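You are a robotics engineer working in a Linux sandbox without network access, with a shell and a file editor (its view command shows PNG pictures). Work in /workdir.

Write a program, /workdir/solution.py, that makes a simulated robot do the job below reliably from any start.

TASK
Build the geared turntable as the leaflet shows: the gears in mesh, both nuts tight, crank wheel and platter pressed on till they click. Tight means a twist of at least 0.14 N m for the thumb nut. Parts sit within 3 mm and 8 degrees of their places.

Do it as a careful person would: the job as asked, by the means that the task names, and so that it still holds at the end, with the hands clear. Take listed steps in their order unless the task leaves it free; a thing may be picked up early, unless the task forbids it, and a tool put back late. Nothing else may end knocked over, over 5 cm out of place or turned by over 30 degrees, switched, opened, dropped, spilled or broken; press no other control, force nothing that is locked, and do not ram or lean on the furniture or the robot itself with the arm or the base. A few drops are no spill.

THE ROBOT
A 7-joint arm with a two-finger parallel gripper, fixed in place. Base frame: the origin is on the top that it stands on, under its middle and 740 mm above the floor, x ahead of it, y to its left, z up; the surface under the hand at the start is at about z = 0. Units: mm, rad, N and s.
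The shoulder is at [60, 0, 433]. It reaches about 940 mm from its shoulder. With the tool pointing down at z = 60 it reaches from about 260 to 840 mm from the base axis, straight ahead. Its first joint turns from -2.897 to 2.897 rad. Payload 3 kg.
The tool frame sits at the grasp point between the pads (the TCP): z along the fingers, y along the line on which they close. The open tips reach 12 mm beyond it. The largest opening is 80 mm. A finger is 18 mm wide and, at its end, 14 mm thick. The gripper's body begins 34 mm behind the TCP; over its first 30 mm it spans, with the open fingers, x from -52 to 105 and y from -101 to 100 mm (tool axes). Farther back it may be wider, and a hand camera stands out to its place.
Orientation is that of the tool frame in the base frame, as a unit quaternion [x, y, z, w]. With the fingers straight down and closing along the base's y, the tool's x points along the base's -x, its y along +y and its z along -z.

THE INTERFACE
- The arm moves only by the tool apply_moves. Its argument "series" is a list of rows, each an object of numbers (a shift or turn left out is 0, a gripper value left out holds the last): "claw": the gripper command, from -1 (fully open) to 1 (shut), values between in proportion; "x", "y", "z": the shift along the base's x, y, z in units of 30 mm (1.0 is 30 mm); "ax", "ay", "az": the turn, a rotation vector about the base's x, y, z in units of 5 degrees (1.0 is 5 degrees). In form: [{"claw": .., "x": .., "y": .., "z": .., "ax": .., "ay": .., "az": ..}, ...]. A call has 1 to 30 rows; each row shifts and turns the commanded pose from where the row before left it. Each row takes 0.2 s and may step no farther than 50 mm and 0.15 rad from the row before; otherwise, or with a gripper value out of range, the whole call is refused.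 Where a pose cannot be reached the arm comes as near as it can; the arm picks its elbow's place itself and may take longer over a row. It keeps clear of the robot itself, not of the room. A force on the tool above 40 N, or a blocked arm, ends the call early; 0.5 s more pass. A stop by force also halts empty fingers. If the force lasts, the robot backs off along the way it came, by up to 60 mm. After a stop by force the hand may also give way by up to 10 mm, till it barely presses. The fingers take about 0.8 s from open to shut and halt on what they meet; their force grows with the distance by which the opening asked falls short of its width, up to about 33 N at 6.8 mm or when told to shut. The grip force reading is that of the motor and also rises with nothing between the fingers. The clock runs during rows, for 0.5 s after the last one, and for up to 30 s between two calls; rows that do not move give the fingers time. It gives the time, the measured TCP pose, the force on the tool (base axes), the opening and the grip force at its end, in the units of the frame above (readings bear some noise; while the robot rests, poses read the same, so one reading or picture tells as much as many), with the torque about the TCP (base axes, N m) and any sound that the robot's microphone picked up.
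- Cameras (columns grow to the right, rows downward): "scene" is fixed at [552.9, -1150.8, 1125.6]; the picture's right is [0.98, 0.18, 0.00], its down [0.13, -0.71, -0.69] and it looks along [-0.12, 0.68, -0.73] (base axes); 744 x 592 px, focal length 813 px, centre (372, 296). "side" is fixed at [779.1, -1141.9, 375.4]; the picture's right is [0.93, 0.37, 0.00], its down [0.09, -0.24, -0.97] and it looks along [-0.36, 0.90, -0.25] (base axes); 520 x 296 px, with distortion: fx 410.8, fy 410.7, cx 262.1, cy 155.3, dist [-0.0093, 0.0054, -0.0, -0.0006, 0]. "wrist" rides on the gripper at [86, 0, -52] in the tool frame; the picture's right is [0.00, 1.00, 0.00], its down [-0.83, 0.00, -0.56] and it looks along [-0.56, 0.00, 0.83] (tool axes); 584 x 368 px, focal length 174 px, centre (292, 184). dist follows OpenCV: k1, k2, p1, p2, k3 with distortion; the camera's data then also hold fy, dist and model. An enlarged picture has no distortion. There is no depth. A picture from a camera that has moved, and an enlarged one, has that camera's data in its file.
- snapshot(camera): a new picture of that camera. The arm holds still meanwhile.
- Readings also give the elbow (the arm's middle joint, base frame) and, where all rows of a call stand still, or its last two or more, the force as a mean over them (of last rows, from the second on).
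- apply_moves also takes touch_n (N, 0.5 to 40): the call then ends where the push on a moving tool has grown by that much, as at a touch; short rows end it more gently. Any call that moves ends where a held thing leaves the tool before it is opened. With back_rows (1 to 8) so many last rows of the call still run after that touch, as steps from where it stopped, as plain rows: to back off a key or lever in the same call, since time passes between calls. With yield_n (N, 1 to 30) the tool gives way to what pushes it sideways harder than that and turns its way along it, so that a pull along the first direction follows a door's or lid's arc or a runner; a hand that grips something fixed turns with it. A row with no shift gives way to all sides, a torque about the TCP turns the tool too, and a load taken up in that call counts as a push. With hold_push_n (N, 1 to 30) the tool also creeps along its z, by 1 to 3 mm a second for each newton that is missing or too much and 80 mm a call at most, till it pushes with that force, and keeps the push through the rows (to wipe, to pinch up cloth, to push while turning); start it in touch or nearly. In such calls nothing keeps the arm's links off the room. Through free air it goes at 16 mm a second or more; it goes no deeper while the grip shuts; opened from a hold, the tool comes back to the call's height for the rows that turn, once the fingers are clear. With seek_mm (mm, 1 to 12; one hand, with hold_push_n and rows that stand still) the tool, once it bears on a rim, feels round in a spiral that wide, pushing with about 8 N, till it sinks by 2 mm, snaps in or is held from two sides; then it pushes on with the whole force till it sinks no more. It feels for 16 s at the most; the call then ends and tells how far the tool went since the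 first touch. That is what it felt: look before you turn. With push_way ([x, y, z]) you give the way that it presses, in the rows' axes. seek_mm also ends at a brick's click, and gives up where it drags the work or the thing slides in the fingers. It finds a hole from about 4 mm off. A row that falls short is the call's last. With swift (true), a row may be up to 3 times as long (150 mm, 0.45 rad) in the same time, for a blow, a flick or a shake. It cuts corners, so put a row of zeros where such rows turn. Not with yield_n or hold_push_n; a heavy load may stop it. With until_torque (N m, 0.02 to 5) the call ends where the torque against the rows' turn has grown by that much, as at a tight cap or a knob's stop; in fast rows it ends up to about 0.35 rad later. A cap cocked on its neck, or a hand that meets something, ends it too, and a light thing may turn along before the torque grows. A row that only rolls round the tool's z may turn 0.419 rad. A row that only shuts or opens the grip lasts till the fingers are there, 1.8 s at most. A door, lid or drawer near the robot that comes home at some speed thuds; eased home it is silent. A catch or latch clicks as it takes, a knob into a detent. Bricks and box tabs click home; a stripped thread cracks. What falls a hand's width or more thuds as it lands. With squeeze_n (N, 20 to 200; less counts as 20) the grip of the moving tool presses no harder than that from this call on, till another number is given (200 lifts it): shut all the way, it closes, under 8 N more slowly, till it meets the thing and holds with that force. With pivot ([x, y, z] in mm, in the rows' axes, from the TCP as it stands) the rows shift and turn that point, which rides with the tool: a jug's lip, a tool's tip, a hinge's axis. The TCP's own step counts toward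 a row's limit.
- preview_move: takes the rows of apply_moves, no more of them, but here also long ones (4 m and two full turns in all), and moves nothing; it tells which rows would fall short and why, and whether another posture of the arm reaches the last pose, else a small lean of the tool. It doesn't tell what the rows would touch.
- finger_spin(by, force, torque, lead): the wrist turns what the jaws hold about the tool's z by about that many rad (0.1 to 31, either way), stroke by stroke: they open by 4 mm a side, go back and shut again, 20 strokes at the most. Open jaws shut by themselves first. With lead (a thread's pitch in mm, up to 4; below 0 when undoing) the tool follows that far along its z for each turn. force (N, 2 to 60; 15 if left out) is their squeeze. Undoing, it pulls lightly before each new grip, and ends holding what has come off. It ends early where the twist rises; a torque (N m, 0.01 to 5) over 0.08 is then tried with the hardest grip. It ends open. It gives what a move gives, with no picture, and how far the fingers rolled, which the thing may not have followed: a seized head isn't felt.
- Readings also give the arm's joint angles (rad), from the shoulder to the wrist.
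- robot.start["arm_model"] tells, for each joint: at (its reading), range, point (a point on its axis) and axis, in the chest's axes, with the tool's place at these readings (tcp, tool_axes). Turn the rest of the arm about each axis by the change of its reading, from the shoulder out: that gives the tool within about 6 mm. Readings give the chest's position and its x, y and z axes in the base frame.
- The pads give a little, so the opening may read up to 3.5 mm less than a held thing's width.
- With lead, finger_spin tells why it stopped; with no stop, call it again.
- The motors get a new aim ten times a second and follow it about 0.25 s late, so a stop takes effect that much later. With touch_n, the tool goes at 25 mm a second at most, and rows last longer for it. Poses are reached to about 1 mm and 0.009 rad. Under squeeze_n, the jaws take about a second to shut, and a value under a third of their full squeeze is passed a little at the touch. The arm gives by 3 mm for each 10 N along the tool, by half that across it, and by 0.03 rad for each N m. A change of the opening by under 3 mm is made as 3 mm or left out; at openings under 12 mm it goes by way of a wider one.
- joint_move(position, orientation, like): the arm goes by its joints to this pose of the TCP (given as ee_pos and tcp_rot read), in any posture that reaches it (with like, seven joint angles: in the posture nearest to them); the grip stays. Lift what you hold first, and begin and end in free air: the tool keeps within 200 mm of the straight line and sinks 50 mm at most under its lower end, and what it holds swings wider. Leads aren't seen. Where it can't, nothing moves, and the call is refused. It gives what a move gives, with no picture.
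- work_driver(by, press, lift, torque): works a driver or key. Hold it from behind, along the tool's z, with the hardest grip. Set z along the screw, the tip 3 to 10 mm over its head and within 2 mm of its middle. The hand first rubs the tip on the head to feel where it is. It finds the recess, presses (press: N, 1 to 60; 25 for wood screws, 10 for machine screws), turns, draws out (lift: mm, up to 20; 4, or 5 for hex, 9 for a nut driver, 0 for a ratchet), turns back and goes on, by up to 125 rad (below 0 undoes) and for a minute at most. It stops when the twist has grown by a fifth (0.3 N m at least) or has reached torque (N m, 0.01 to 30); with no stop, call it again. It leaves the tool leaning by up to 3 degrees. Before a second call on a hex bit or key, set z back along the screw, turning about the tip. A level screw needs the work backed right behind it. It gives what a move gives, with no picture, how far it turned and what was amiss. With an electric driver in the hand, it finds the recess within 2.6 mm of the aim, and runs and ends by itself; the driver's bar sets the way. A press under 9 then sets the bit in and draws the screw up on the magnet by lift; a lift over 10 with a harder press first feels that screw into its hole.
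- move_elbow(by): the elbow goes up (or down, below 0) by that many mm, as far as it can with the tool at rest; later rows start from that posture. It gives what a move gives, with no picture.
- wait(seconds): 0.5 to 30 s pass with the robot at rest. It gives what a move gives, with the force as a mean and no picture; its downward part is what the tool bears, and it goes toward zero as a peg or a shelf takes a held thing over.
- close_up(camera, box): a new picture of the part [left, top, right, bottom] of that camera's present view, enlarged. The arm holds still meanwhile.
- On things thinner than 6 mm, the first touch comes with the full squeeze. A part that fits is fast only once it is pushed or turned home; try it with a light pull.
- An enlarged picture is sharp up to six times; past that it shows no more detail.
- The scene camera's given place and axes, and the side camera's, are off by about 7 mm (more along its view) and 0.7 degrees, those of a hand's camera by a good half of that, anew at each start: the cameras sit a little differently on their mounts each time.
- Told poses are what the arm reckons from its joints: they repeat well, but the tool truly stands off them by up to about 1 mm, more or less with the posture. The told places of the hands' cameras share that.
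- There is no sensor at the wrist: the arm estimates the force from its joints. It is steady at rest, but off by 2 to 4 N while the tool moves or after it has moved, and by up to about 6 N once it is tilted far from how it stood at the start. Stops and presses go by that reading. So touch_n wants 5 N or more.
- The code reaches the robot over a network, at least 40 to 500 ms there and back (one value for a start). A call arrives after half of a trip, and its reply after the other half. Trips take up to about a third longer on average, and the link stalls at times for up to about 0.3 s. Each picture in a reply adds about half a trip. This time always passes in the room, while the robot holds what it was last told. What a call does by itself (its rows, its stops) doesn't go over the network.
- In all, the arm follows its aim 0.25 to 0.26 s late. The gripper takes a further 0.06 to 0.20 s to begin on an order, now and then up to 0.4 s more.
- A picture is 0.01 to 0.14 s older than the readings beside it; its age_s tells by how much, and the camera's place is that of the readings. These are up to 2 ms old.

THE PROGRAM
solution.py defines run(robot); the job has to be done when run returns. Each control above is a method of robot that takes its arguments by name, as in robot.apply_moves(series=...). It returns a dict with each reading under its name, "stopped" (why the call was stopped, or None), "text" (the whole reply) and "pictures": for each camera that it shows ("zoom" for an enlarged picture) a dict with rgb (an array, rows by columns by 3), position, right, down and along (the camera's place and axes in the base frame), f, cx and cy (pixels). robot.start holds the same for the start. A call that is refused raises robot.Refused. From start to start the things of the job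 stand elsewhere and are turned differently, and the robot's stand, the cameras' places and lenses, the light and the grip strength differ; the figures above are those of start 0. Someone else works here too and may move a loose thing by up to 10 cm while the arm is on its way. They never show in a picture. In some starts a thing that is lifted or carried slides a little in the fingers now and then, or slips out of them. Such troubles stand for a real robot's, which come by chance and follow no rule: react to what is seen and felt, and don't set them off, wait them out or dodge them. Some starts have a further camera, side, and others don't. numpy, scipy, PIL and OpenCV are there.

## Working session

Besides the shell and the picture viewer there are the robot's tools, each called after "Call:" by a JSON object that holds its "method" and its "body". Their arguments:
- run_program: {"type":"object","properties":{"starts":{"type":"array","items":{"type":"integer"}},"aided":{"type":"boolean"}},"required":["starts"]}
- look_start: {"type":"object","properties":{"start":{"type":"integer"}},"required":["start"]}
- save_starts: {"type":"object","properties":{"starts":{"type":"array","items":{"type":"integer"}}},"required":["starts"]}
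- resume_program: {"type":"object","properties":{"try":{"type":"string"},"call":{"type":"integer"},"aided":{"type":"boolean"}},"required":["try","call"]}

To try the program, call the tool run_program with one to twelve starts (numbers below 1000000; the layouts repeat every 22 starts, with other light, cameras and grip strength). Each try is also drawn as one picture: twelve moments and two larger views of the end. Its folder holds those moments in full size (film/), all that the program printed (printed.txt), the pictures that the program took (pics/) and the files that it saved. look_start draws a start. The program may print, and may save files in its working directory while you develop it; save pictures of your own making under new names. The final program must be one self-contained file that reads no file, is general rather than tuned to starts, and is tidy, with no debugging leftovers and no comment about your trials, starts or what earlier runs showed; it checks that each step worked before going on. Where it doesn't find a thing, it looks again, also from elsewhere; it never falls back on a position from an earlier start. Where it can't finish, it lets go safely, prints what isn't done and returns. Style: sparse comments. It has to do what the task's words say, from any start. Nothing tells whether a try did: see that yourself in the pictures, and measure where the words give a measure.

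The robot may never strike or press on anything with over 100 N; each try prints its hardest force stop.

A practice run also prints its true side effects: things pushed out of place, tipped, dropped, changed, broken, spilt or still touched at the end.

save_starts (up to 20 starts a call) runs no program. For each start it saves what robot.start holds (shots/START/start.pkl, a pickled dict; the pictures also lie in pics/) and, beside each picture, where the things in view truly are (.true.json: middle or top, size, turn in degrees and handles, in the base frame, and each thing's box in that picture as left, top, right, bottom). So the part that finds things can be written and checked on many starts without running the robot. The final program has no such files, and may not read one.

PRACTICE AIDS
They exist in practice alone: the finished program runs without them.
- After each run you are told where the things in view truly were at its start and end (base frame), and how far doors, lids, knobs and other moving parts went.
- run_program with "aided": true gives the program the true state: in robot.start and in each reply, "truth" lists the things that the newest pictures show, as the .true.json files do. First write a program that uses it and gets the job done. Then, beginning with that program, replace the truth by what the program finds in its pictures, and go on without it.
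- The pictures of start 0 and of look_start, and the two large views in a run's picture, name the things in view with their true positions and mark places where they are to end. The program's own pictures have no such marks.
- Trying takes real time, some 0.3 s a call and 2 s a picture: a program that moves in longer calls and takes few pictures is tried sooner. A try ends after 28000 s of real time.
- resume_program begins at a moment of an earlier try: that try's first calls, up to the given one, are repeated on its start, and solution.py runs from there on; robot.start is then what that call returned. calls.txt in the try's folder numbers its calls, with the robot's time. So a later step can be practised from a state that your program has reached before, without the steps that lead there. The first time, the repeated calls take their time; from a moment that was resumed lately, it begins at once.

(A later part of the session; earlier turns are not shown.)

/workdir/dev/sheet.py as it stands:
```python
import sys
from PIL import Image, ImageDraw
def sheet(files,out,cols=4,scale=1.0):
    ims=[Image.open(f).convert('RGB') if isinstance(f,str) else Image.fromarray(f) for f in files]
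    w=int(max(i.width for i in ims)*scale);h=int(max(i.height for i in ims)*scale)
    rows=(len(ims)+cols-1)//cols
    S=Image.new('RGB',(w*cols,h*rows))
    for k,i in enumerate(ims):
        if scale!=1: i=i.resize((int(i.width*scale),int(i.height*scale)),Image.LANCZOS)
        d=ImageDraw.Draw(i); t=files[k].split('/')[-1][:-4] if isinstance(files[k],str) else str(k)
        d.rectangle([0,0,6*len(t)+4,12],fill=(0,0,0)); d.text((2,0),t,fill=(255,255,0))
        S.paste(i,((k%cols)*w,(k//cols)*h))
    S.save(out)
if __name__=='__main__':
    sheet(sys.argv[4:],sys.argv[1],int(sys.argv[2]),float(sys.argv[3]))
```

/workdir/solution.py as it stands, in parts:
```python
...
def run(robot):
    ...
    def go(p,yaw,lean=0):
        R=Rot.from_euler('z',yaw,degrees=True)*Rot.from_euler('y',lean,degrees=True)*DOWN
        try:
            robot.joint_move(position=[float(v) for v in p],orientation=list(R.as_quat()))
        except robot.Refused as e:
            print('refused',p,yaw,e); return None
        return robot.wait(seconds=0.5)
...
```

View /workdir/pics/a.png

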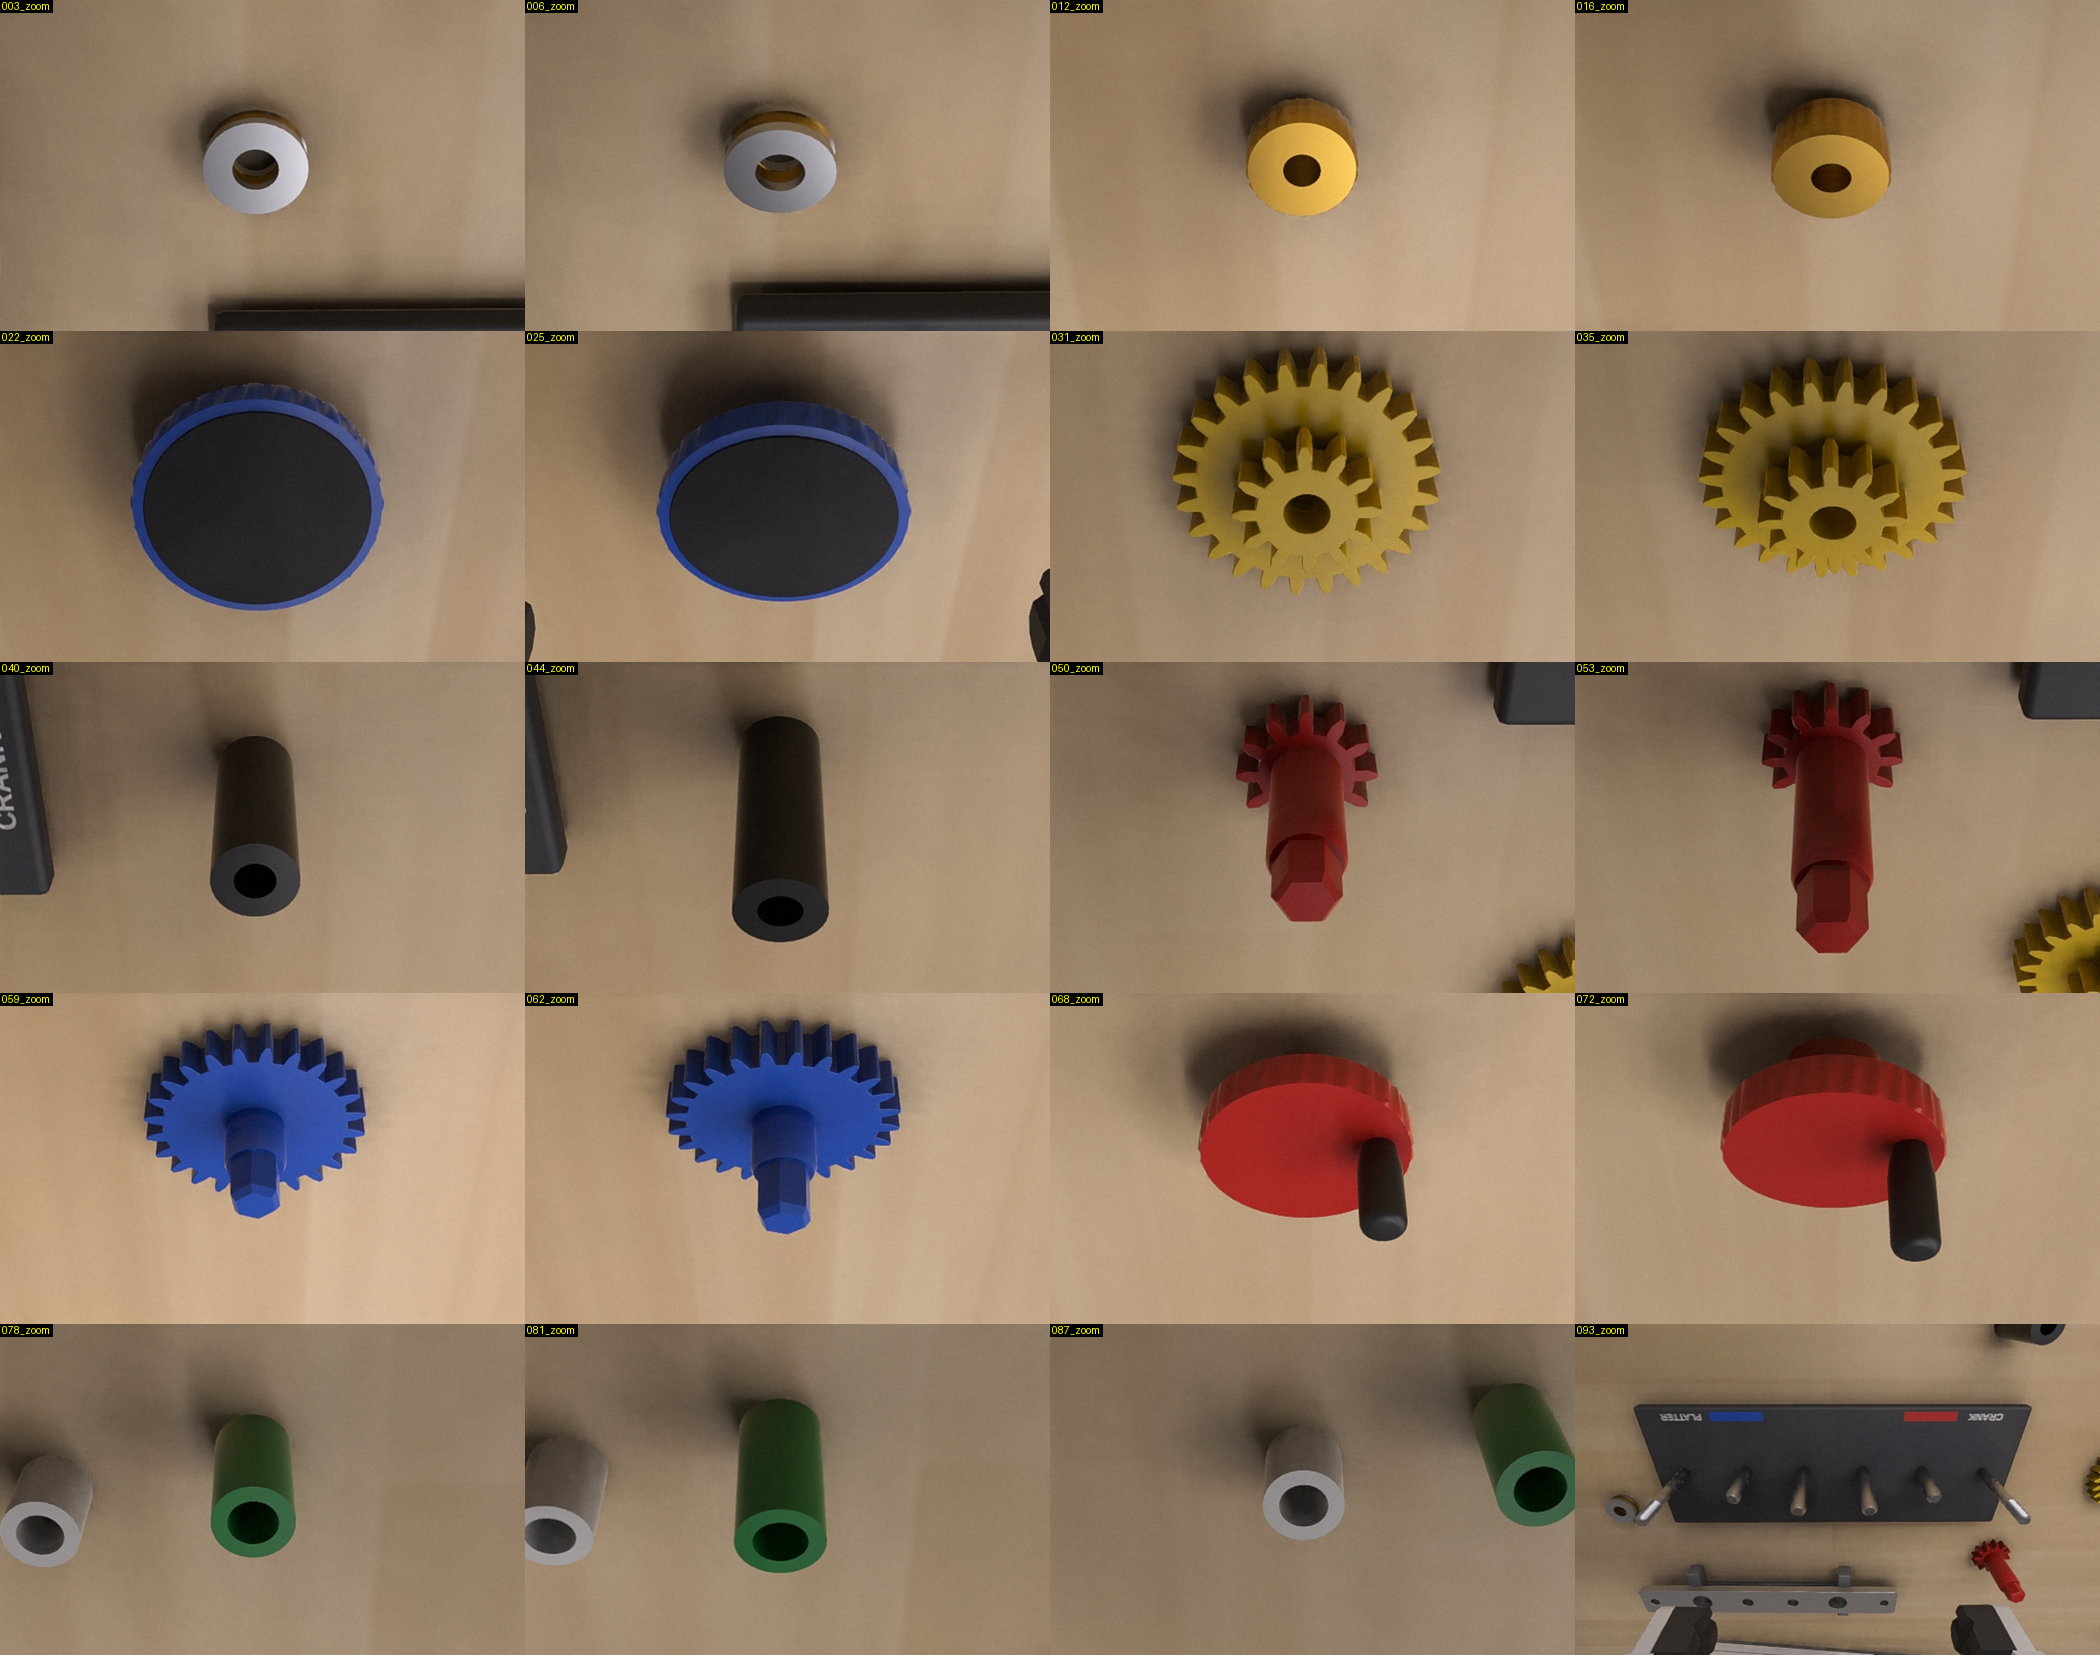

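View /workdir/pics/b.png

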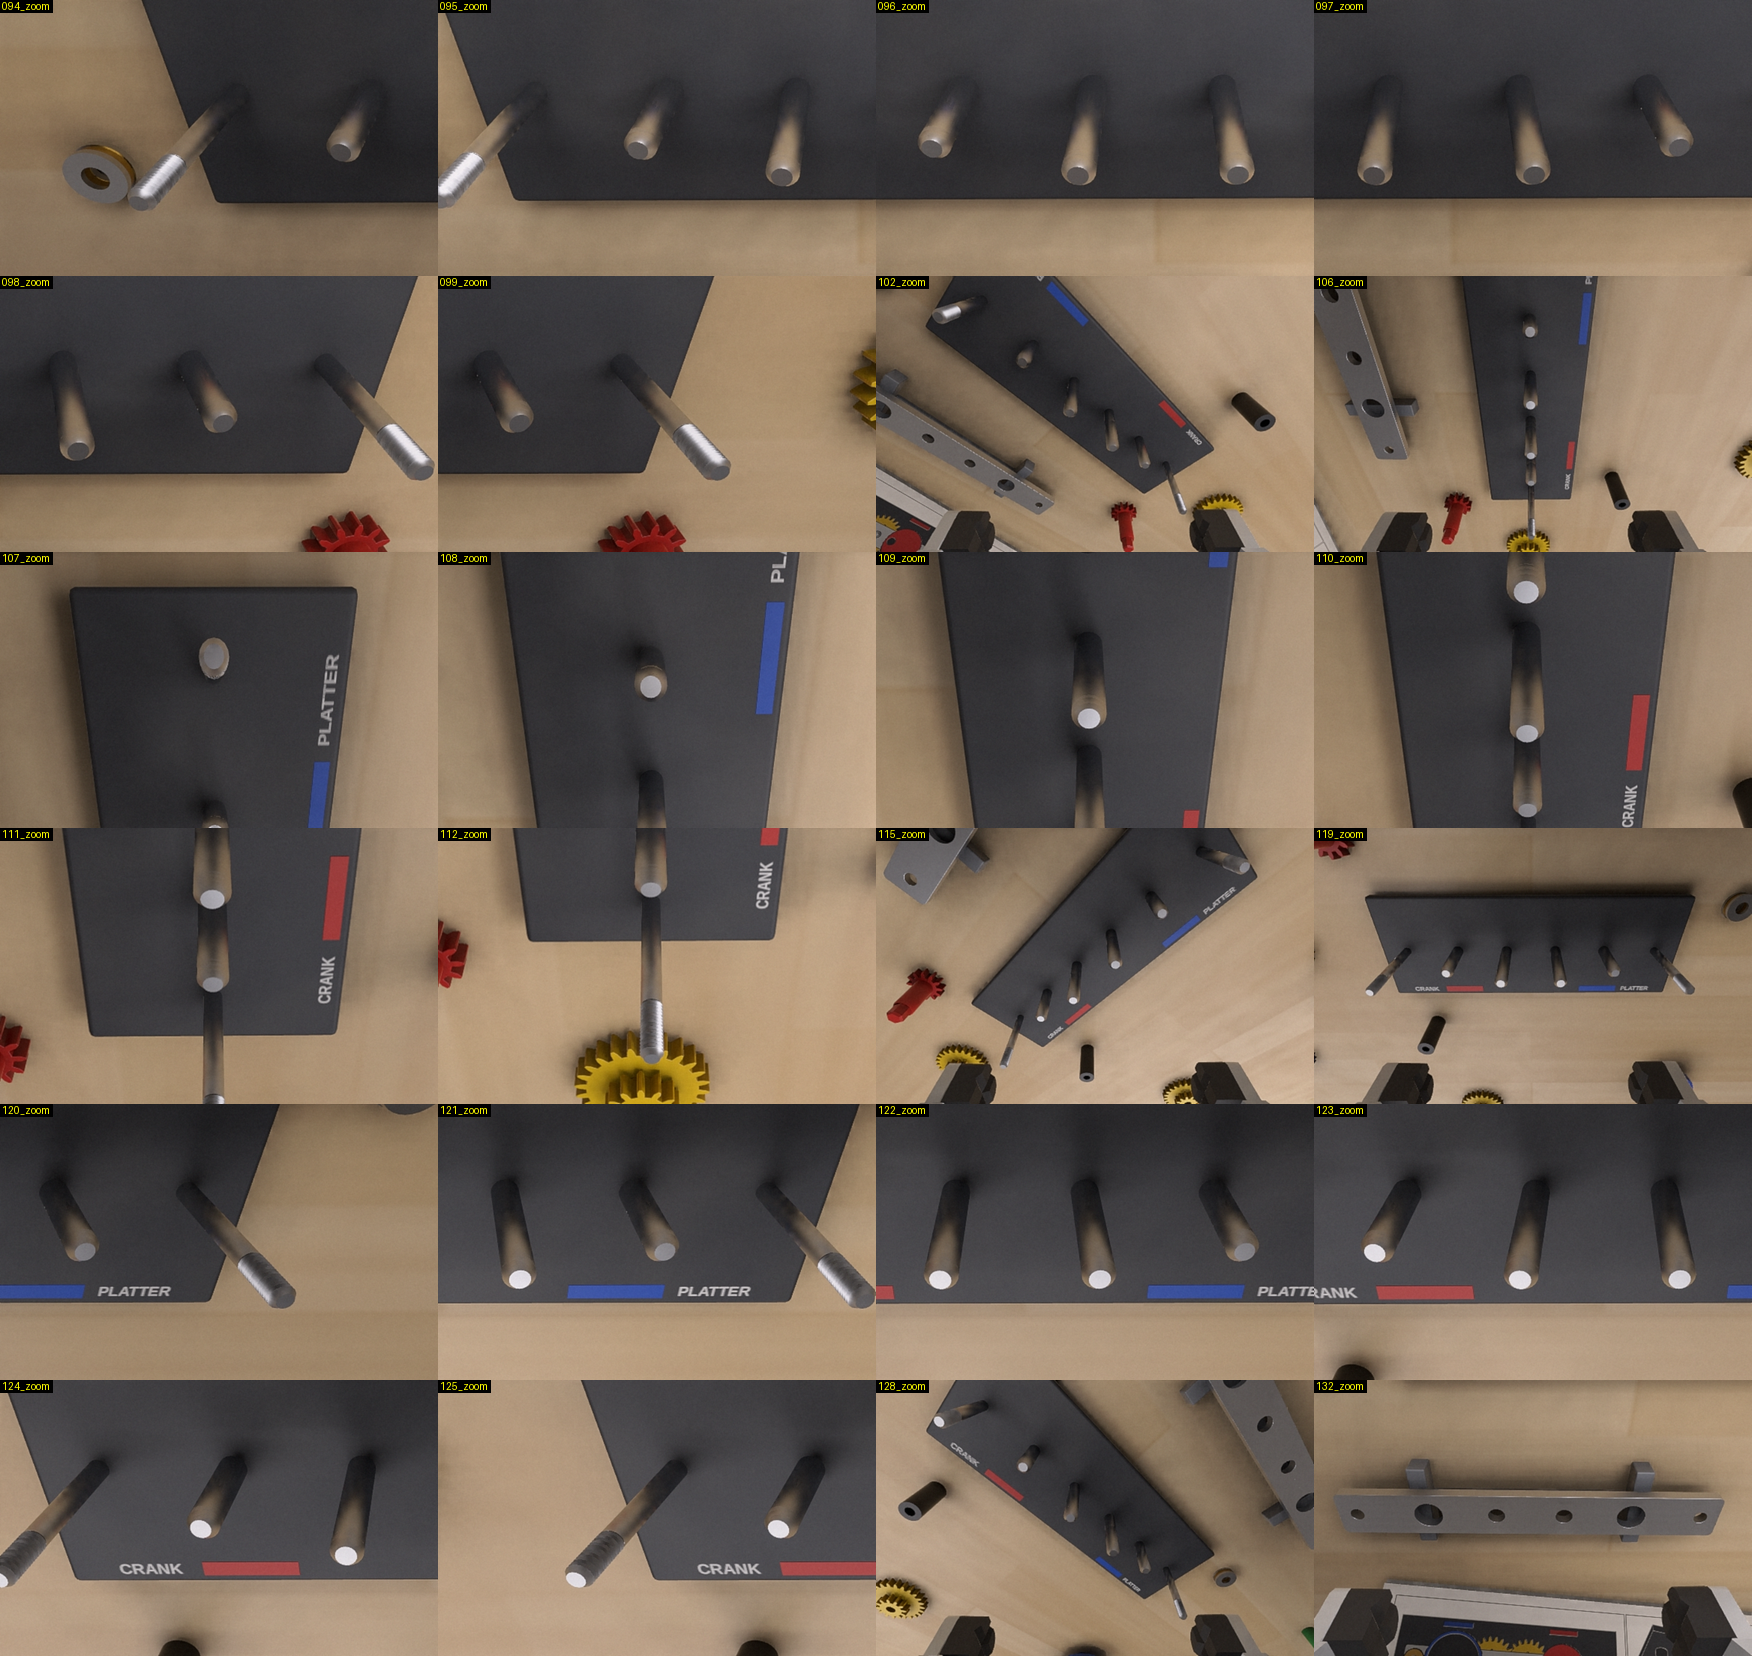

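```bash
cd /workdir; cat > dev/vis0.py <<'E'
import numpy as np, cv2, pickle
from scipy.spatial.transform import Rotation as Rot
from scipy.optimize import least_squares
from scipy.ndimage import map_coordinates, gaussian_filter1d
class View:
    def __init__(s,pic,fix=np.zeros(6)):
        s.rgb=pic['rgb']; s.img=cv2.GaussianBlur(pic['rgb'].astype(np.float32),(0,0),0.8)
        s.f,s.cx,s.cy=pic['f'],pic['cx'],pic['cy']
        u,_,vt=np.linalg.svd(np.array([pic['right'],pic['down'],pic['along']]).T)
        s.R0=u@vt; s.C0=np.array(pic['position'],float); s.set(fix)
    def set(s,fix):
        s.C=s.C0+s.R0@fix[:3]; s.R=s.R0@Rot.from_rotvec(fix[3:6]).as_matrix()
    def proj(s,P):
        d=(np.asarray(P,float)-s.C)@s.R
        return d[...,:2]/d[...,2:]*s.f+[s.cx-.5,s.cy-.5]
    def back(s,uv,z):
        uv=np.asarray(uv,float)
        d=np.concatenate([(uv-[s.cx-.5,s.cy-.5])/s.f,np.ones(uv.shape[:-1]+(1,))],-1)@s.R.T
        return s.C+d*((z-s.C[2])/d[...,2])[...,None]
    def sample(s,uv):
        sh=uv.shape[:-1]; m=uv.reshape(-1,uv.shape[-2],2).astype(np.float32)
        return cv2.remap(s.img,m[...,0],m[...,1],cv2.INTER_LINEAR,borderMode=cv2.BORDER_REPLICATE).reshape(sh+(3,))
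    def ortho(s,c,z,half,res,yaw=0):
        a=np.arange(-half[0],half[0],res);b=np.arange(half[1],-half[1],-res)
        A,B=np.meshgrid(a,b);co,si=np.cos(yaw),np.sin(yaw)
        P=np.stack([c[0]+co*A-si*B,c[1]+si*A+co*B,np.full_like(A,z)],-1)
        uv=s.proj(P).astype(np.float32)
        return cv2.remap(s.rgb,uv[...,0],uv[...,1],cv2.INTER_CUBIC)
def edges(v,P,T,L):
    p=v.proj(P); t=v.proj(P+0.01*T)-p; t/=np.linalg.norm(t,axis=1,keepdims=True)
    n=np.stack([t[:,1],-t[:,0]],1); s=np.arange(-L-1,L+1.01,.5)
    pr=sum(v.sample(p[:,None]+n[:,None]*s[None,:,None]+k*t[:,None]) for k in(-1.5,0,1.5))/3
    g=np.linalg.norm(pr[:,2:]-pr[:,:-2],axis=2); s=s[1:-1]
    k=np.argmax((g*np.exp(-.5*(s/L)**2))[:,1:-1],1)+1; i=np.arange(len(p))
    a,b,c=g[i,k-1],g[i,k],g[i,k+1]
    o=s[k]+.5*np.clip((a-c)/(2*np.minimum(a-2*b+c,-1e-6)),-1,1)
    h,w=v.img.shape[:2]
    ok=(b>2)&(b>=a)&(b>=c)&(p[:,0]>L)&(p[:,0]<w-L)&(p[:,1]>L)&(p[:,1]<h-L)
    return p+n*o[:,None],n,ok
def circle(c,r,n=48,a0=0,a1=2*np.pi):
    a=np.linspace(a0,a1,n,endpoint=False);z=0*a
    return np.array(c)+r*np.stack([np.cos(a),np.sin(a),z],1),np.stack([-np.sin(a),np.cos(a),z],1)
def seg(a,b,n,m=.1):
    a=np.array(a,float);b=np.array(b,float);t=np.linspace(m,1-m,n)[:,None]
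    return a+(b-a)*t,np.tile((b-a)/np.linalg.norm(b-a),(n,1))
def cat(L): return np.concatenate([l[0] for l in L]),np.concatenate([l[1] for l in L])
def draw(v,P,col=(0,255,0),im=None,k=2):
    if im is None: im=cv2.resize(v.rgb,None,fx=k,fy=k,interpolation=cv2.INTER_CUBIC)
    for u in (v.proj(P)+.5)*k-.5:
        if abs(u).max()<1e4: cv2.circle(im,(int(round(u[0])),int(round(u[1]))),1,col,-1)
    return im
E
cat > dev/m1.py <<'E'
import sys; sys.path.insert(0,'dev')
from vis0 import *
from sheet import sheet
S=pickle.load(open('runs/006_start9/shots.pkl','rb'))
M=[];t=[]
for tag,P,ee,q,p in S:
    v=View(p);R=Rot.from_quat(q).as_matrix(); M.append(R.T@v.R0); t.append(R.T@(v.C0-ee))
print(np.mean(M,0),np.mean(t,0),np.std(t,0))
ims=[View(p).ortho([550,170],8,[120,48],.25,np.pi) for tag,P,ee,q,p in S if tag=='base']
sheet(ims,'pics/a.png',2)
E
python3 dev/m1.py
```

```text
[[ 1.19433106e-03 -8.27027985e-01 -5.62157595e-01]
 [ 9.99998736e-01  6.91649033e-04  1.10678419e-03]
 [-5.26994000e-04 -5.62158517e-01  8.27028172e-01]] [ 86.24844116  -0.51716306 -51.98138859] [0.49046294 0.52903418 0.17155683]
```

View /workdir/pics/a.png

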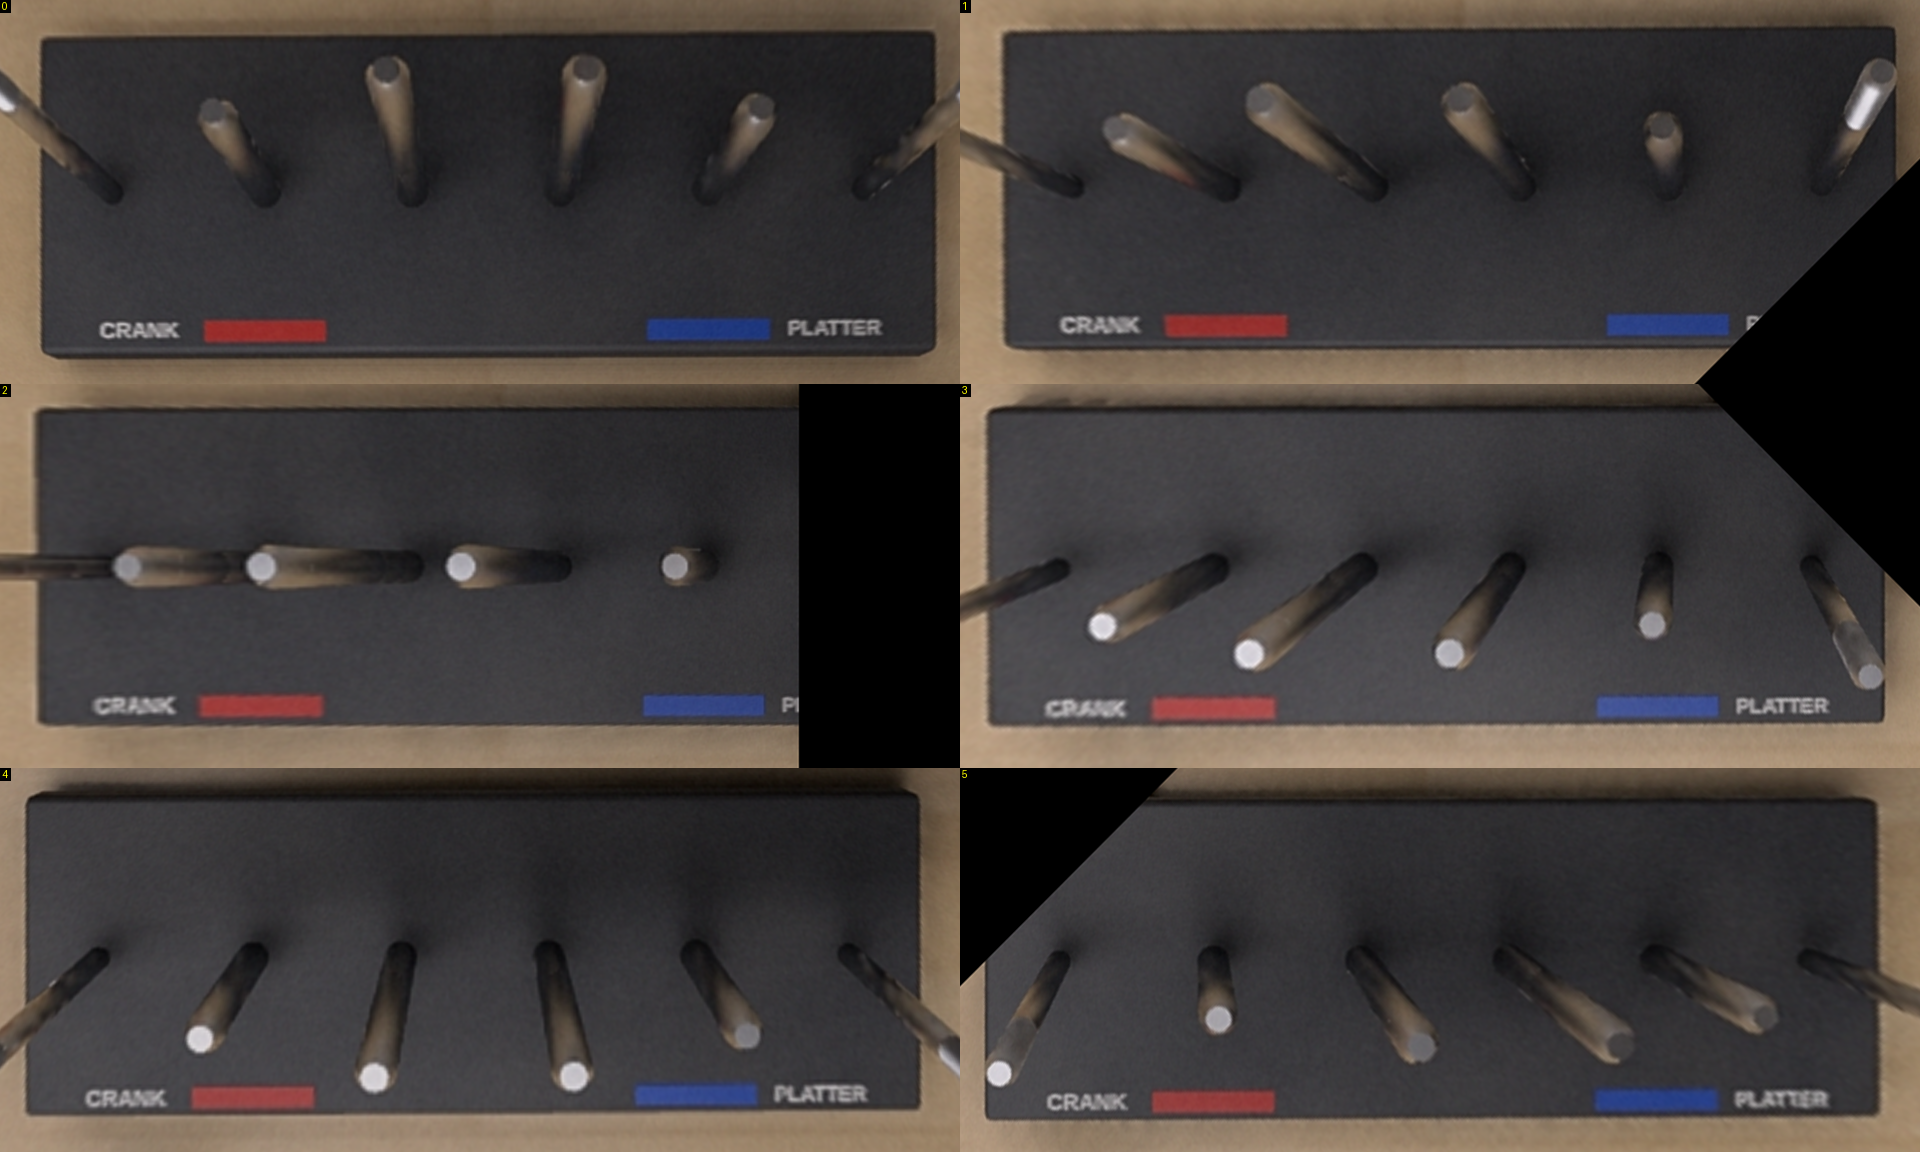

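```bash
cd /workdir; cat > dev/m1.py <<'E'
import sys; sys.path.insert(0,'dev')
from vis0 import *
np.set_printoptions(precision=3,suppress=True,linewidth=200)
S=pickle.load(open('runs/006_start9/shots.pkl','rb'))
ca=np.deg2rad(34.2)
M0=np.array([[0,-np.cos(ca),-np.sin(ca)],[1,0,0],[0,-np.sin(ca),np.cos(ca)]])
last=None
for tag,P,ee,q,p in S:
    if ee==last: continue
    last=ee
    v=View(p);R=Rot.from_quat(q).as_matrix(); 
    Rt=v.R0@M0.T
    print(tag[:8],ee,R.T@(v.C0-ee),Rt.T@(v.C0-ee),Rot.from_matrix(R.T@Rt).as_rotvec()*1000)
for s in range(8):
    st=pickle.load(open(f'shots/{s}/start.pkl','rb'));v=View(st['pictures']['wrist']);R=Rot.from_quat(st['tcp_rot']).as_matrix();Rt=v.R0@M0.T
    print(s,R.T@(v.C0-st['ee_pos']),Rt.T@(v.C0-st['ee_pos']),Rot.from_matrix(R.T@Rt).as_rotvec()*1000)
E
python3 dev/m1.py
```

```text
thrust b [402.2, 139.0, 100.3] [ 86.401  -0.945 -51.727] [ 86.429  -0.781 -51.683] [-0.402  0.522 -1.66 ]
thrust b [377.3, 139.1, 70.2] [ 86.202  -0.845 -52.128] [ 86.204  -0.714 -52.126] [-0.327  0.022 -1.321]
thumb nu [333.2, 184.7, 100.0] [ 86.199  -0.545 -51.7  ] [ 86.159  -0.425 -51.766] [-0.987 -0.763 -0.796]
thumb nu [307.9, 185.0, 69.9] [ 86.297  -0.845 -51.7  ] [ 86.246  -0.734 -51.787] [-0.621 -1.    -0.913]
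platter [403.3, 337.4, 100.2] [ 86.309  -0.896 -51.957] [ 86.285  -0.797 -51.998] [-0.055 -0.479 -1.114]
platter [378.4, 336.8, 70.2] [ 86.308  -0.796 -51.857] [ 86.284  -0.724 -51.898] [ 0.417 -0.479 -1.084]
double g [611.0, 385.0, 100.1] [ 86.298  -0.735 -51.97 ] [ 86.357  -0.669 -51.872] [-0.112  1.136 -0.694]
double g [586.4, 385.0, 70.0] [ 86.097  -0.635 -51.97 ] [ 86.132  -0.582 -51.913] [-0.268  0.665 -0.46 ]
bridge p [638.7, 249.0, 99.5] [ 86.3    -1.004 -51.898] [ 86.345  -0.843 -51.825] [-1.285  0.856 -1.088]
bridge p [614.4, 248.6, 70.2] [ 86.2    -0.704 -51.999] [ 86.226  -0.576 -51.957] [-1.286  0.496 -0.708]
drive ge [673.1, 94.0, 99.8] [ 85.7    -0.904 -51.798] [ 85.738  -0.735 -51.738] [-1.326  0.717 -1.166]
drive ge [648.3, 94.0, 70.2] [ 86.2    -0.704 -51.799] [ 86.233  -0.573 -51.746] [-1.011  0.62  -0.904]
platter  [714.0, 290.0, 100.0] [ 86.204  -0.696 -51.929] [ 86.213  -0.581 -51.915] [ 0.156  0.162 -1.429]
platter  [689.0, 289.5, 69.7] [ 86.206  -0.723 -52.029] [ 86.207  -0.769 -52.027] [0.269 0.021 0.36 ]
crank wh [765.9, 11.0, 99.9] [ 86.406  -0.723 -52.229] [ 86.396  -0.739 -52.246] [ 0.194 -0.2    0.071]
crank wh [740.8, 10.1, 70.0] [ 86.306  -0.723 -52.029] [ 86.296  -0.723 -52.046] [ 0.061 -0.2   -0.035]
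long spa [250.9, 112.9, 99.8] [ 86.106  -0.968 -51.858] [ 86.075  -0.856 -51.912] [-0.713 -0.618 -0.868]
long spa [226.2, 113.3, 70.1] [ 86.205  -1.069 -51.658] [ 86.166  -0.92  -51.726] [-1.078 -0.784 -1.081]
short sp [259.7, 75.0, 100.0] [ 86.106  -0.74  -51.857] [ 86.038  -0.545 -51.972] [-0.147 -1.338 -2.182]
base [549.8, 169.9, 129.5] [ 85.652   0.321 -52.242] [ 85.742   0.494 -52.093] [-0.172  1.742 -1.915]
base [549.4, 169.9, 129.6] [ 85.579  -0.682 -51.918] [ 85.582  -0.403 -51.916] [-0.405  0.022 -3.011]
base [550.0, 169.6, 129.9] [ 86.102  -1.172 -52.028] [ 86.105  -0.952 -52.027] [-1.273  0.023 -1.782]
base [550.0, 170.2, 129.7] [ 86.766  -0.839 -52.128] [ 86.674  -0.803 -52.281] [-1.085 -1.758  0.237]
base [549.7, 170.0, 129.8] [ 87.121  -0.051 -51.831] [ 87.005   0.024 -52.024] [-0.388 -2.219 -0.621]
base [550.3, 169.9, 130.0] [ 87.059   0.254 -52.094] [ 87.044   0.363 -52.118] [-0.883 -0.277 -0.721]
bridge [497.9, 90.2, 109.6] [ 85.353   0.021 -52.241] [ 85.471   0.123 -52.048] [ 0.982  2.269 -1.792]
0 [ 86.596   0.2   -52.073] [ 86.659   0.302 -51.968] [ 0.928  1.22  -1.734]
1 [ 87.3  -0.1 -52.2] [ 87.275  -0.011 -52.241] [ 0.993 -0.474 -1.614]
2 [ 86.501  -0.227 -52.   ] [ 86.5    -0.203 -52.001] [-1.415 -0.004  0.573]
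3 [ 85.806  -0.361 -51.928] [ 85.739  -0.448 -52.037] [-0.106 -1.281  1.076]
4 [ 86.1   0.3 -51.8] [ 86.071   0.355 -51.848] [-0.103 -0.559 -0.578]
5 [ 86.201  -0.741 -51.729] [ 86.107  -0.949 -51.881] [ 1.71  -1.786  1.389]
6 [ 86.901   0.526 -52.   ] [ 86.949   0.56  -51.919] [ 0.996  0.939 -0.982]
7 [ 87.2  -0.9 -52. ] [ 87.233  -0.839 -51.945] [-0.589  0.636 -0.347]
```

```bash
cd /workdir; cat > dev/m2.py <<'E'
import sys; sys.path.insert(0,'dev')
from vis0 import *
from sheet import sheet
np.set_printoptions(precision=3,suppress=True,linewidth=200)
S=pickle.load(open('runs/006_start9/shots.pkl','rb'))
ca=np.deg2rad(34.2)
M0=np.array([[0,-np.cos(ca),-np.sin(ca)],[1,0,0],[0,-np.sin(ca),np.cos(ca)]])
def mk(s,mode):
    v=View(s[4])
    if mode:
        R=Rot.from_quat(s[3]).as_matrix(); v.R0=R@M0; v.C0=np.array(s[2])+R@[86.3,0,-52]; v.set(np.zeros(6))
    return v
def rect(x,y,a,b,z,n=10):
    c=[(x-a,y-b,z),(x+a,y-b,z),(x+a,y+b,z),(x-a,y+b,z)]
    return cat([seg(c[i],c[(i+1)%4],n if i%2==0 else 4,.12 if i%2==0 else .25) for i in range(4)])
def model(g,posts):
    bx,by,yaw,mx,my,ma,mb,s1,s2,s3,h1,h2,h3,r1,r2=g
    L=[rect(-mx,my,ma,mb,8),rect(mx,my,ma,mb,8)]
    if posts:
        for sg in(-1,1):
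            L+=[circle([sg*s1,0,h1],r1,16),circle([sg*s2,0,h2],r1,16),circle([sg*s3,0,h3],r2,16)]
    P,T=cat(L);R=Rot.from_euler('z',yaw).as_matrix()
    return P@R.T+[bx,by,0],T@R.T
for mode in(0,1):
    V=[mk(s,mode) for s in S if s[0] in('base','post')]
    x=np.r_[0,0,0,0,0,0,550,170,np.pi,55.3,-33.5,15.2,2.7,18.4,55.3,92,55,44,64,2.5,2]
    # start from blob centres
    obs=[]
    for v in V:
        a=v.rgb.astype(float)
        for sg,m in((-1,(a[...,0]>1.9*a[...,1])&(a[...,0]>90)),(1,(a[...,2]>1.7*a[...,0])&(a[...,2]>90))):
            n,lab,st,ce=cv2.connectedComponentsWithStats(m.astype(np.uint8))
            for k in range(1,n):
                if st[k,4]<50 or st[k,0]==0 or st[k,1]==0 or st[k,0]+st[k,2]==584 or st[k,1]+st[k,3]==368: continue
                W=v.back(np.argwhere(lab==k)[:,::-1],8); w=(W.max(0)+W.min(0))/2
                if np.hypot(w[0]-(550-sg*55.3),w[1]-203.5)<8: obs.append((v,sg,v.proj(w)))
    def r0(y):
        out=[]
        for v,sg,u in obs:
            v.set(y[:6]); out+=list(v.proj([y[6]-sg*55.3,y[7]+33.5,8])-u)
        return np.r_[out,y[:3]/4,y[3:6]/.007]
    x[:8]=least_squares(r0,x[:8]).x; print(x[:8],np.std(r0(x[:8])))
    for it,(posts,L) in enumerate([(0,4),(0,3),(1,8),(1,6),(1,4),(1,3),(1,2),(1,2)]):
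        P,T=model(x[6:],posts);E=[]
        for v in V: v.set(x[:6]);E.append(edges(v,P,T,L))
        def res(y):
            P,T=model(y[6:],posts);o=[]
            for v,(q,n,ok) in zip(V,E):
                v.set(y[:6]);o.append(((v.proj(P)-q)*n).sum(1)[ok])
            return np.concatenate(o+[(y-x)*1e-2])
        x=least_squares(res,x,loss='cauchy',f_scale=.7,x_scale='jac').x
        r=res(x)
    print(mode,x[:3],x[3:6]*1e3,x[6:],np.median(abs(r)),len(r))
    P,T=model(x[6:],1)
    sheet([draw(v,P,k=1) for v in V],f'pics/a{mode}.png',4,0.9)
    np.save(f'dev/fix{mode}.npy',x)
E
python3 dev/m2.py
```

```text
[  0.991   0.461   0.34    0.001   0.003   0.003 549.813 170.505] 0.3306769757010832
0 [  39.931   21.172 -114.802] [  -1.492 -155.214  241.183] [553.867 182.878   2.856  89.494 -42.286  24.459   4.085  15.49   50.188  81.688  49.288  40.995  60.746   1.384   2.52 ] 0.1371547513090603 654
[  0.688   0.171   0.415  -0.001   0.005   0.003 549.787 171.165] 0.230795009258304
1 [ -5.854   4.955 -35.589] [ -1.686  40.573 -46.666] [549.599 172.887   3.203  65.751 -38.417  17.966   2.989  19.812  60.136  93.62   57.214  41.459  66.179   1.979   1.745] 0.18622734565764681 876
```

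View /workdir/pics/a0.png

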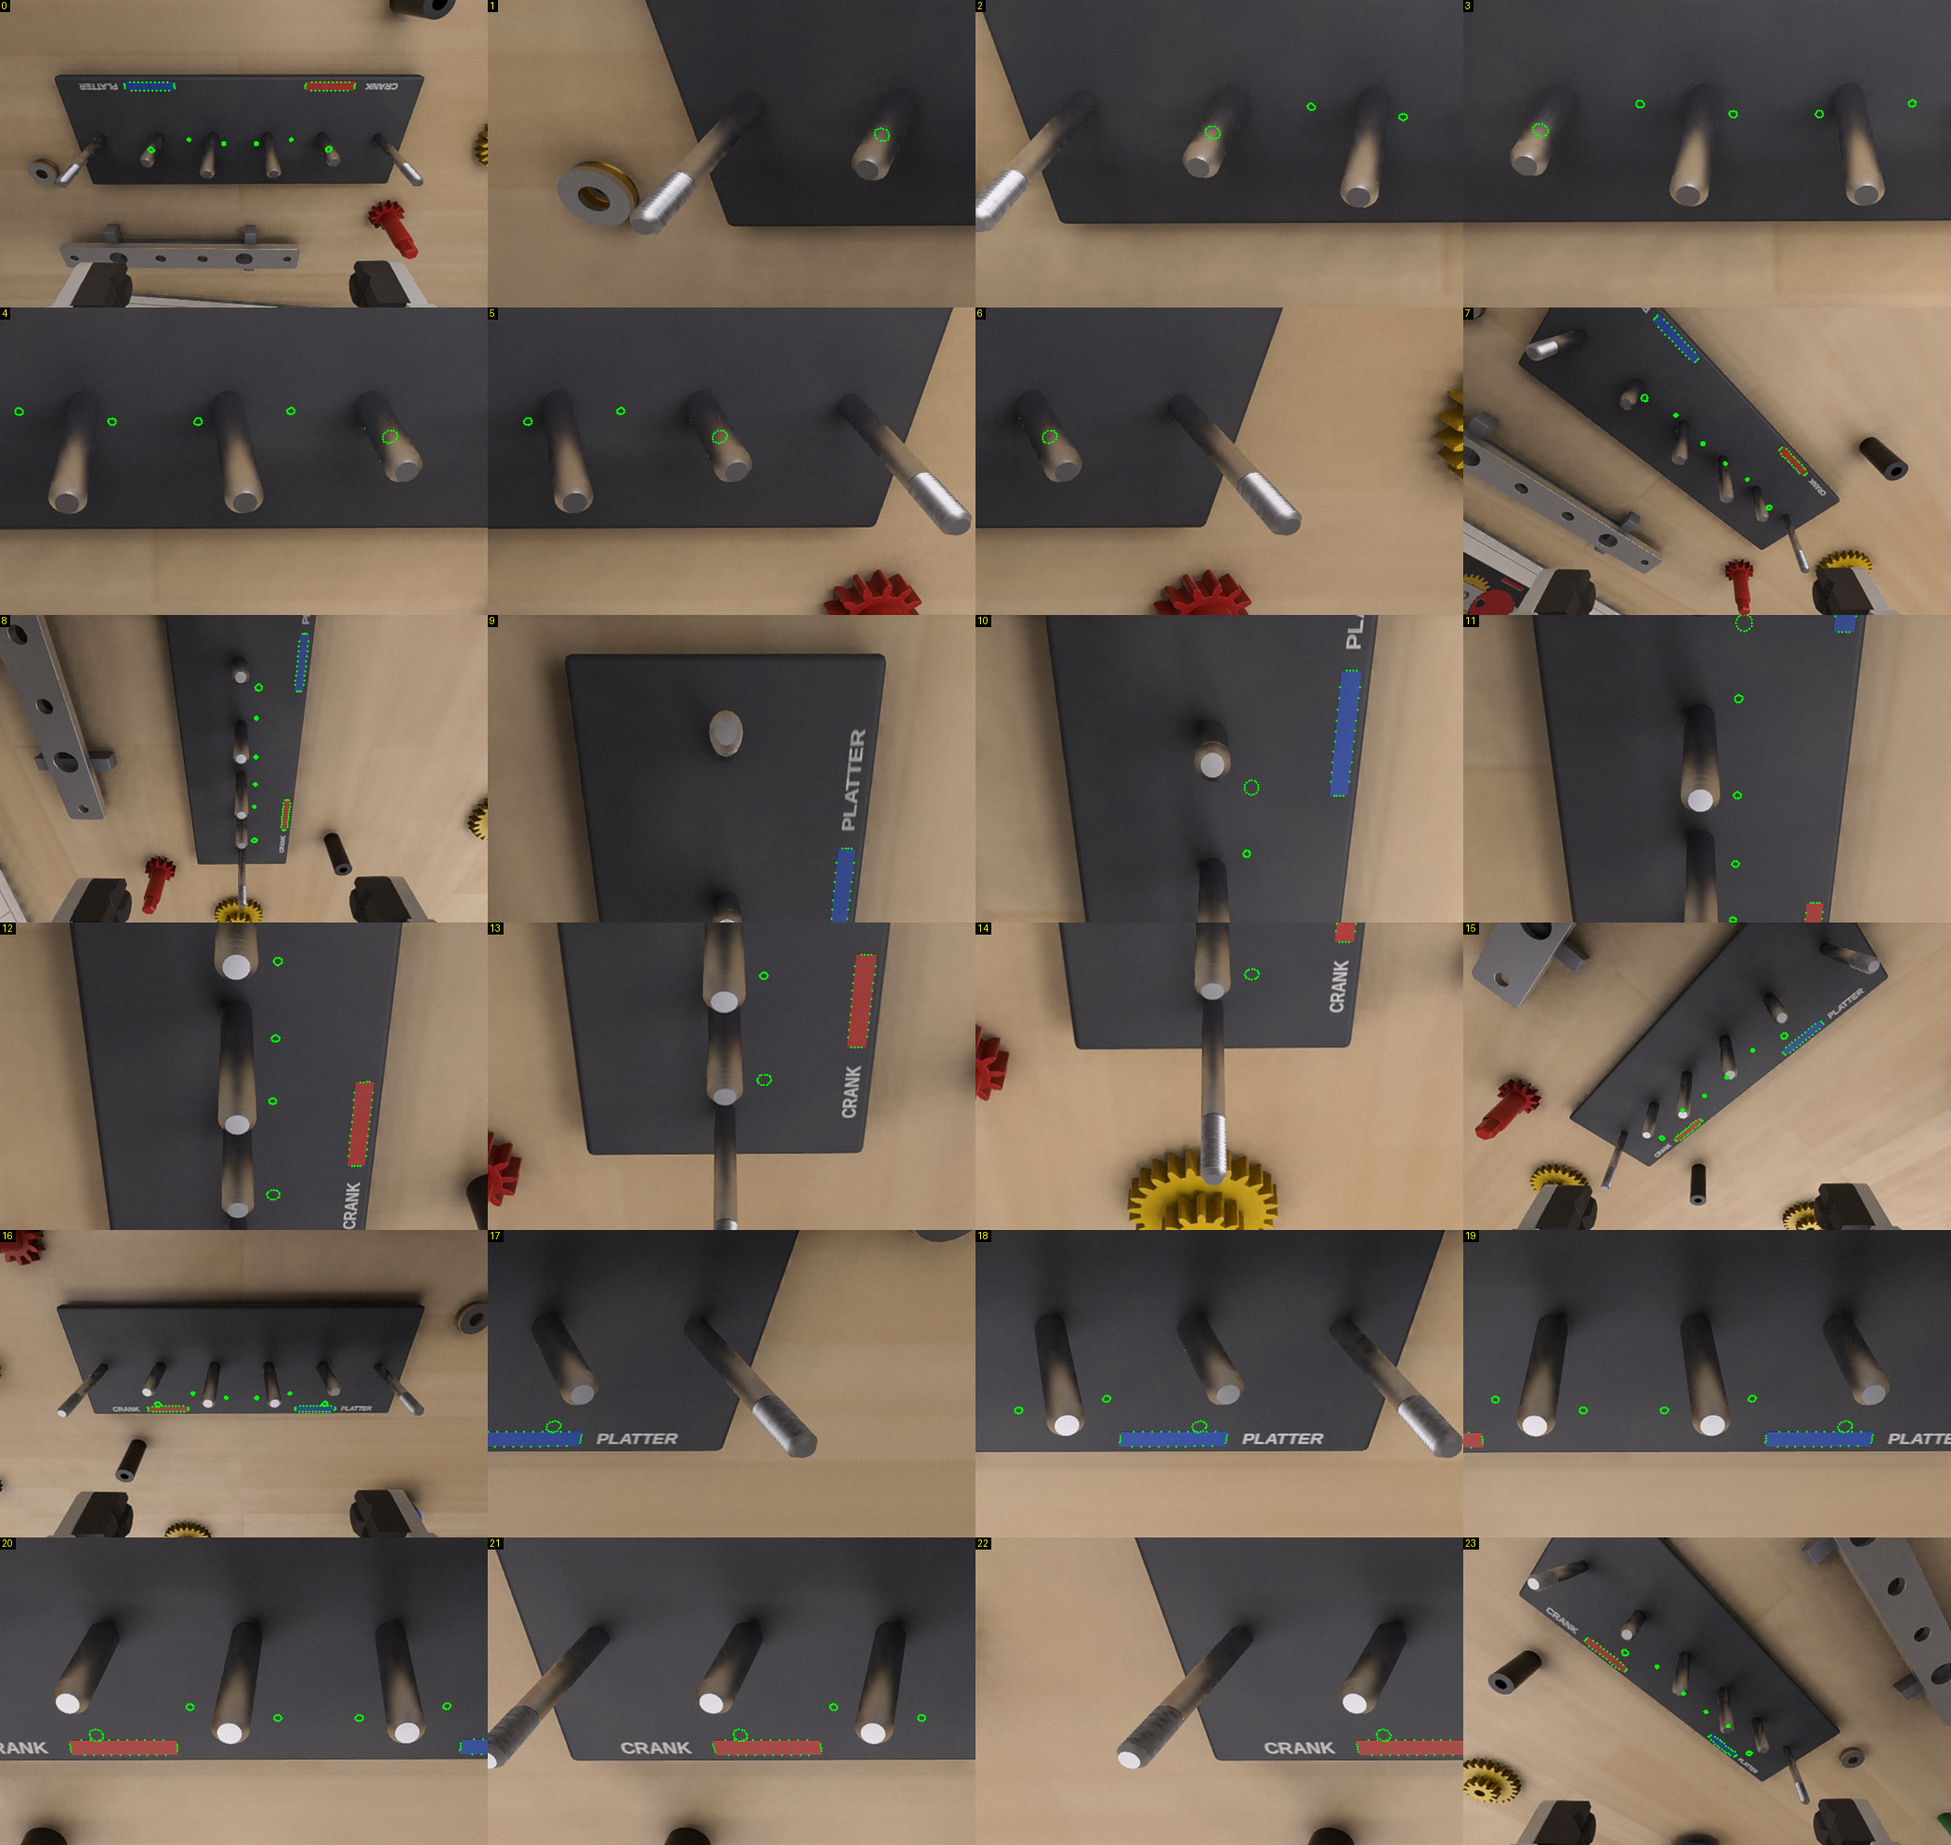

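```bash
cd /workdir; cat > solution.py <<'E'
import numpy as np, time, pickle
from scipy.spatial.transform import Rotation as Rot
DOWN=Rot.from_quat([0,1,0,0])
def run(robot):
    shots=[]
    def go(p,yaw,lean=0,roll=0):
        R=Rot.from_euler('z',yaw,degrees=True)*Rot.from_euler('y',lean,degrees=True)*Rot.from_euler('x',roll,degrees=True)*DOWN
        try:
            robot.joint_move(position=[float(v) for v in p],orientation=list(R.as_quat()))
        except robot.Refused as e:
            print('refused',p,yaw,e); return None
        return robot.wait(seconds=0.5)
    def look(tag,P,rad,r):
        if r is None: return
        R=Rot.from_quat(r['tcp_rot']).as_matrix()
        c=np.array(r['ee_pos'])+R@[86.5,0,-52]
        d=R.T@(np.array(P,float)-c)
        z=d@[-.5622,0,.827]
        u=292+174.5*d[1]/z; v=184+174.5*(d@[-.827,0,-.5622])/z
        h=max(174.5*rad/z,30.7); w=h*584/368
        box=[max(0,u-w),max(0,v-h),min(584,u+w),min(368,v+h)]
        try: p=robot.close_up(camera='wrist',box=[int(round(b)) for b in box])['pictures']['zoom']
        except robot.Refused as e:
            print(e);return
        shots.append((tag,P,r['ee_pos'],r['tcp_rot'],p))
    for dx,dy,z,yaw,lean,roll in [(0,0,100,-90,0,0),(60,-30,110,-90,0,0),(-60,0,170,-90,0,0),(0,0,120,-90,20,0),(-20,10,130,-90,-15,0),(0,0,130,-60,0,20),(30,0,100,0,0,0),(60,0,190,0,0,0),(0,30,110,90,0,0),(50,50,170,90,0,0),(-50,40,110,90,0,0),(0,40,120,90,20,0),(0,20,140,120,0,-20)]:
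        r=go([550+dx,170+dy,z],yaw,lean,roll)
        for x in (-65,0,65): look('post',[550+x,180,30],42,r)
    r=go([498,110,110],-90)
    for x in (-65,0,65): look('bridge',[498+x,56,18],30,r)
    r=go([498,90,90],-90,20)
    for x in (-65,0,65): look('bridge',[498+x,56,18],30,r)
    pickle.dump(shots,open('shots.pkl','wb'))
E
```

```text
(no output)
```

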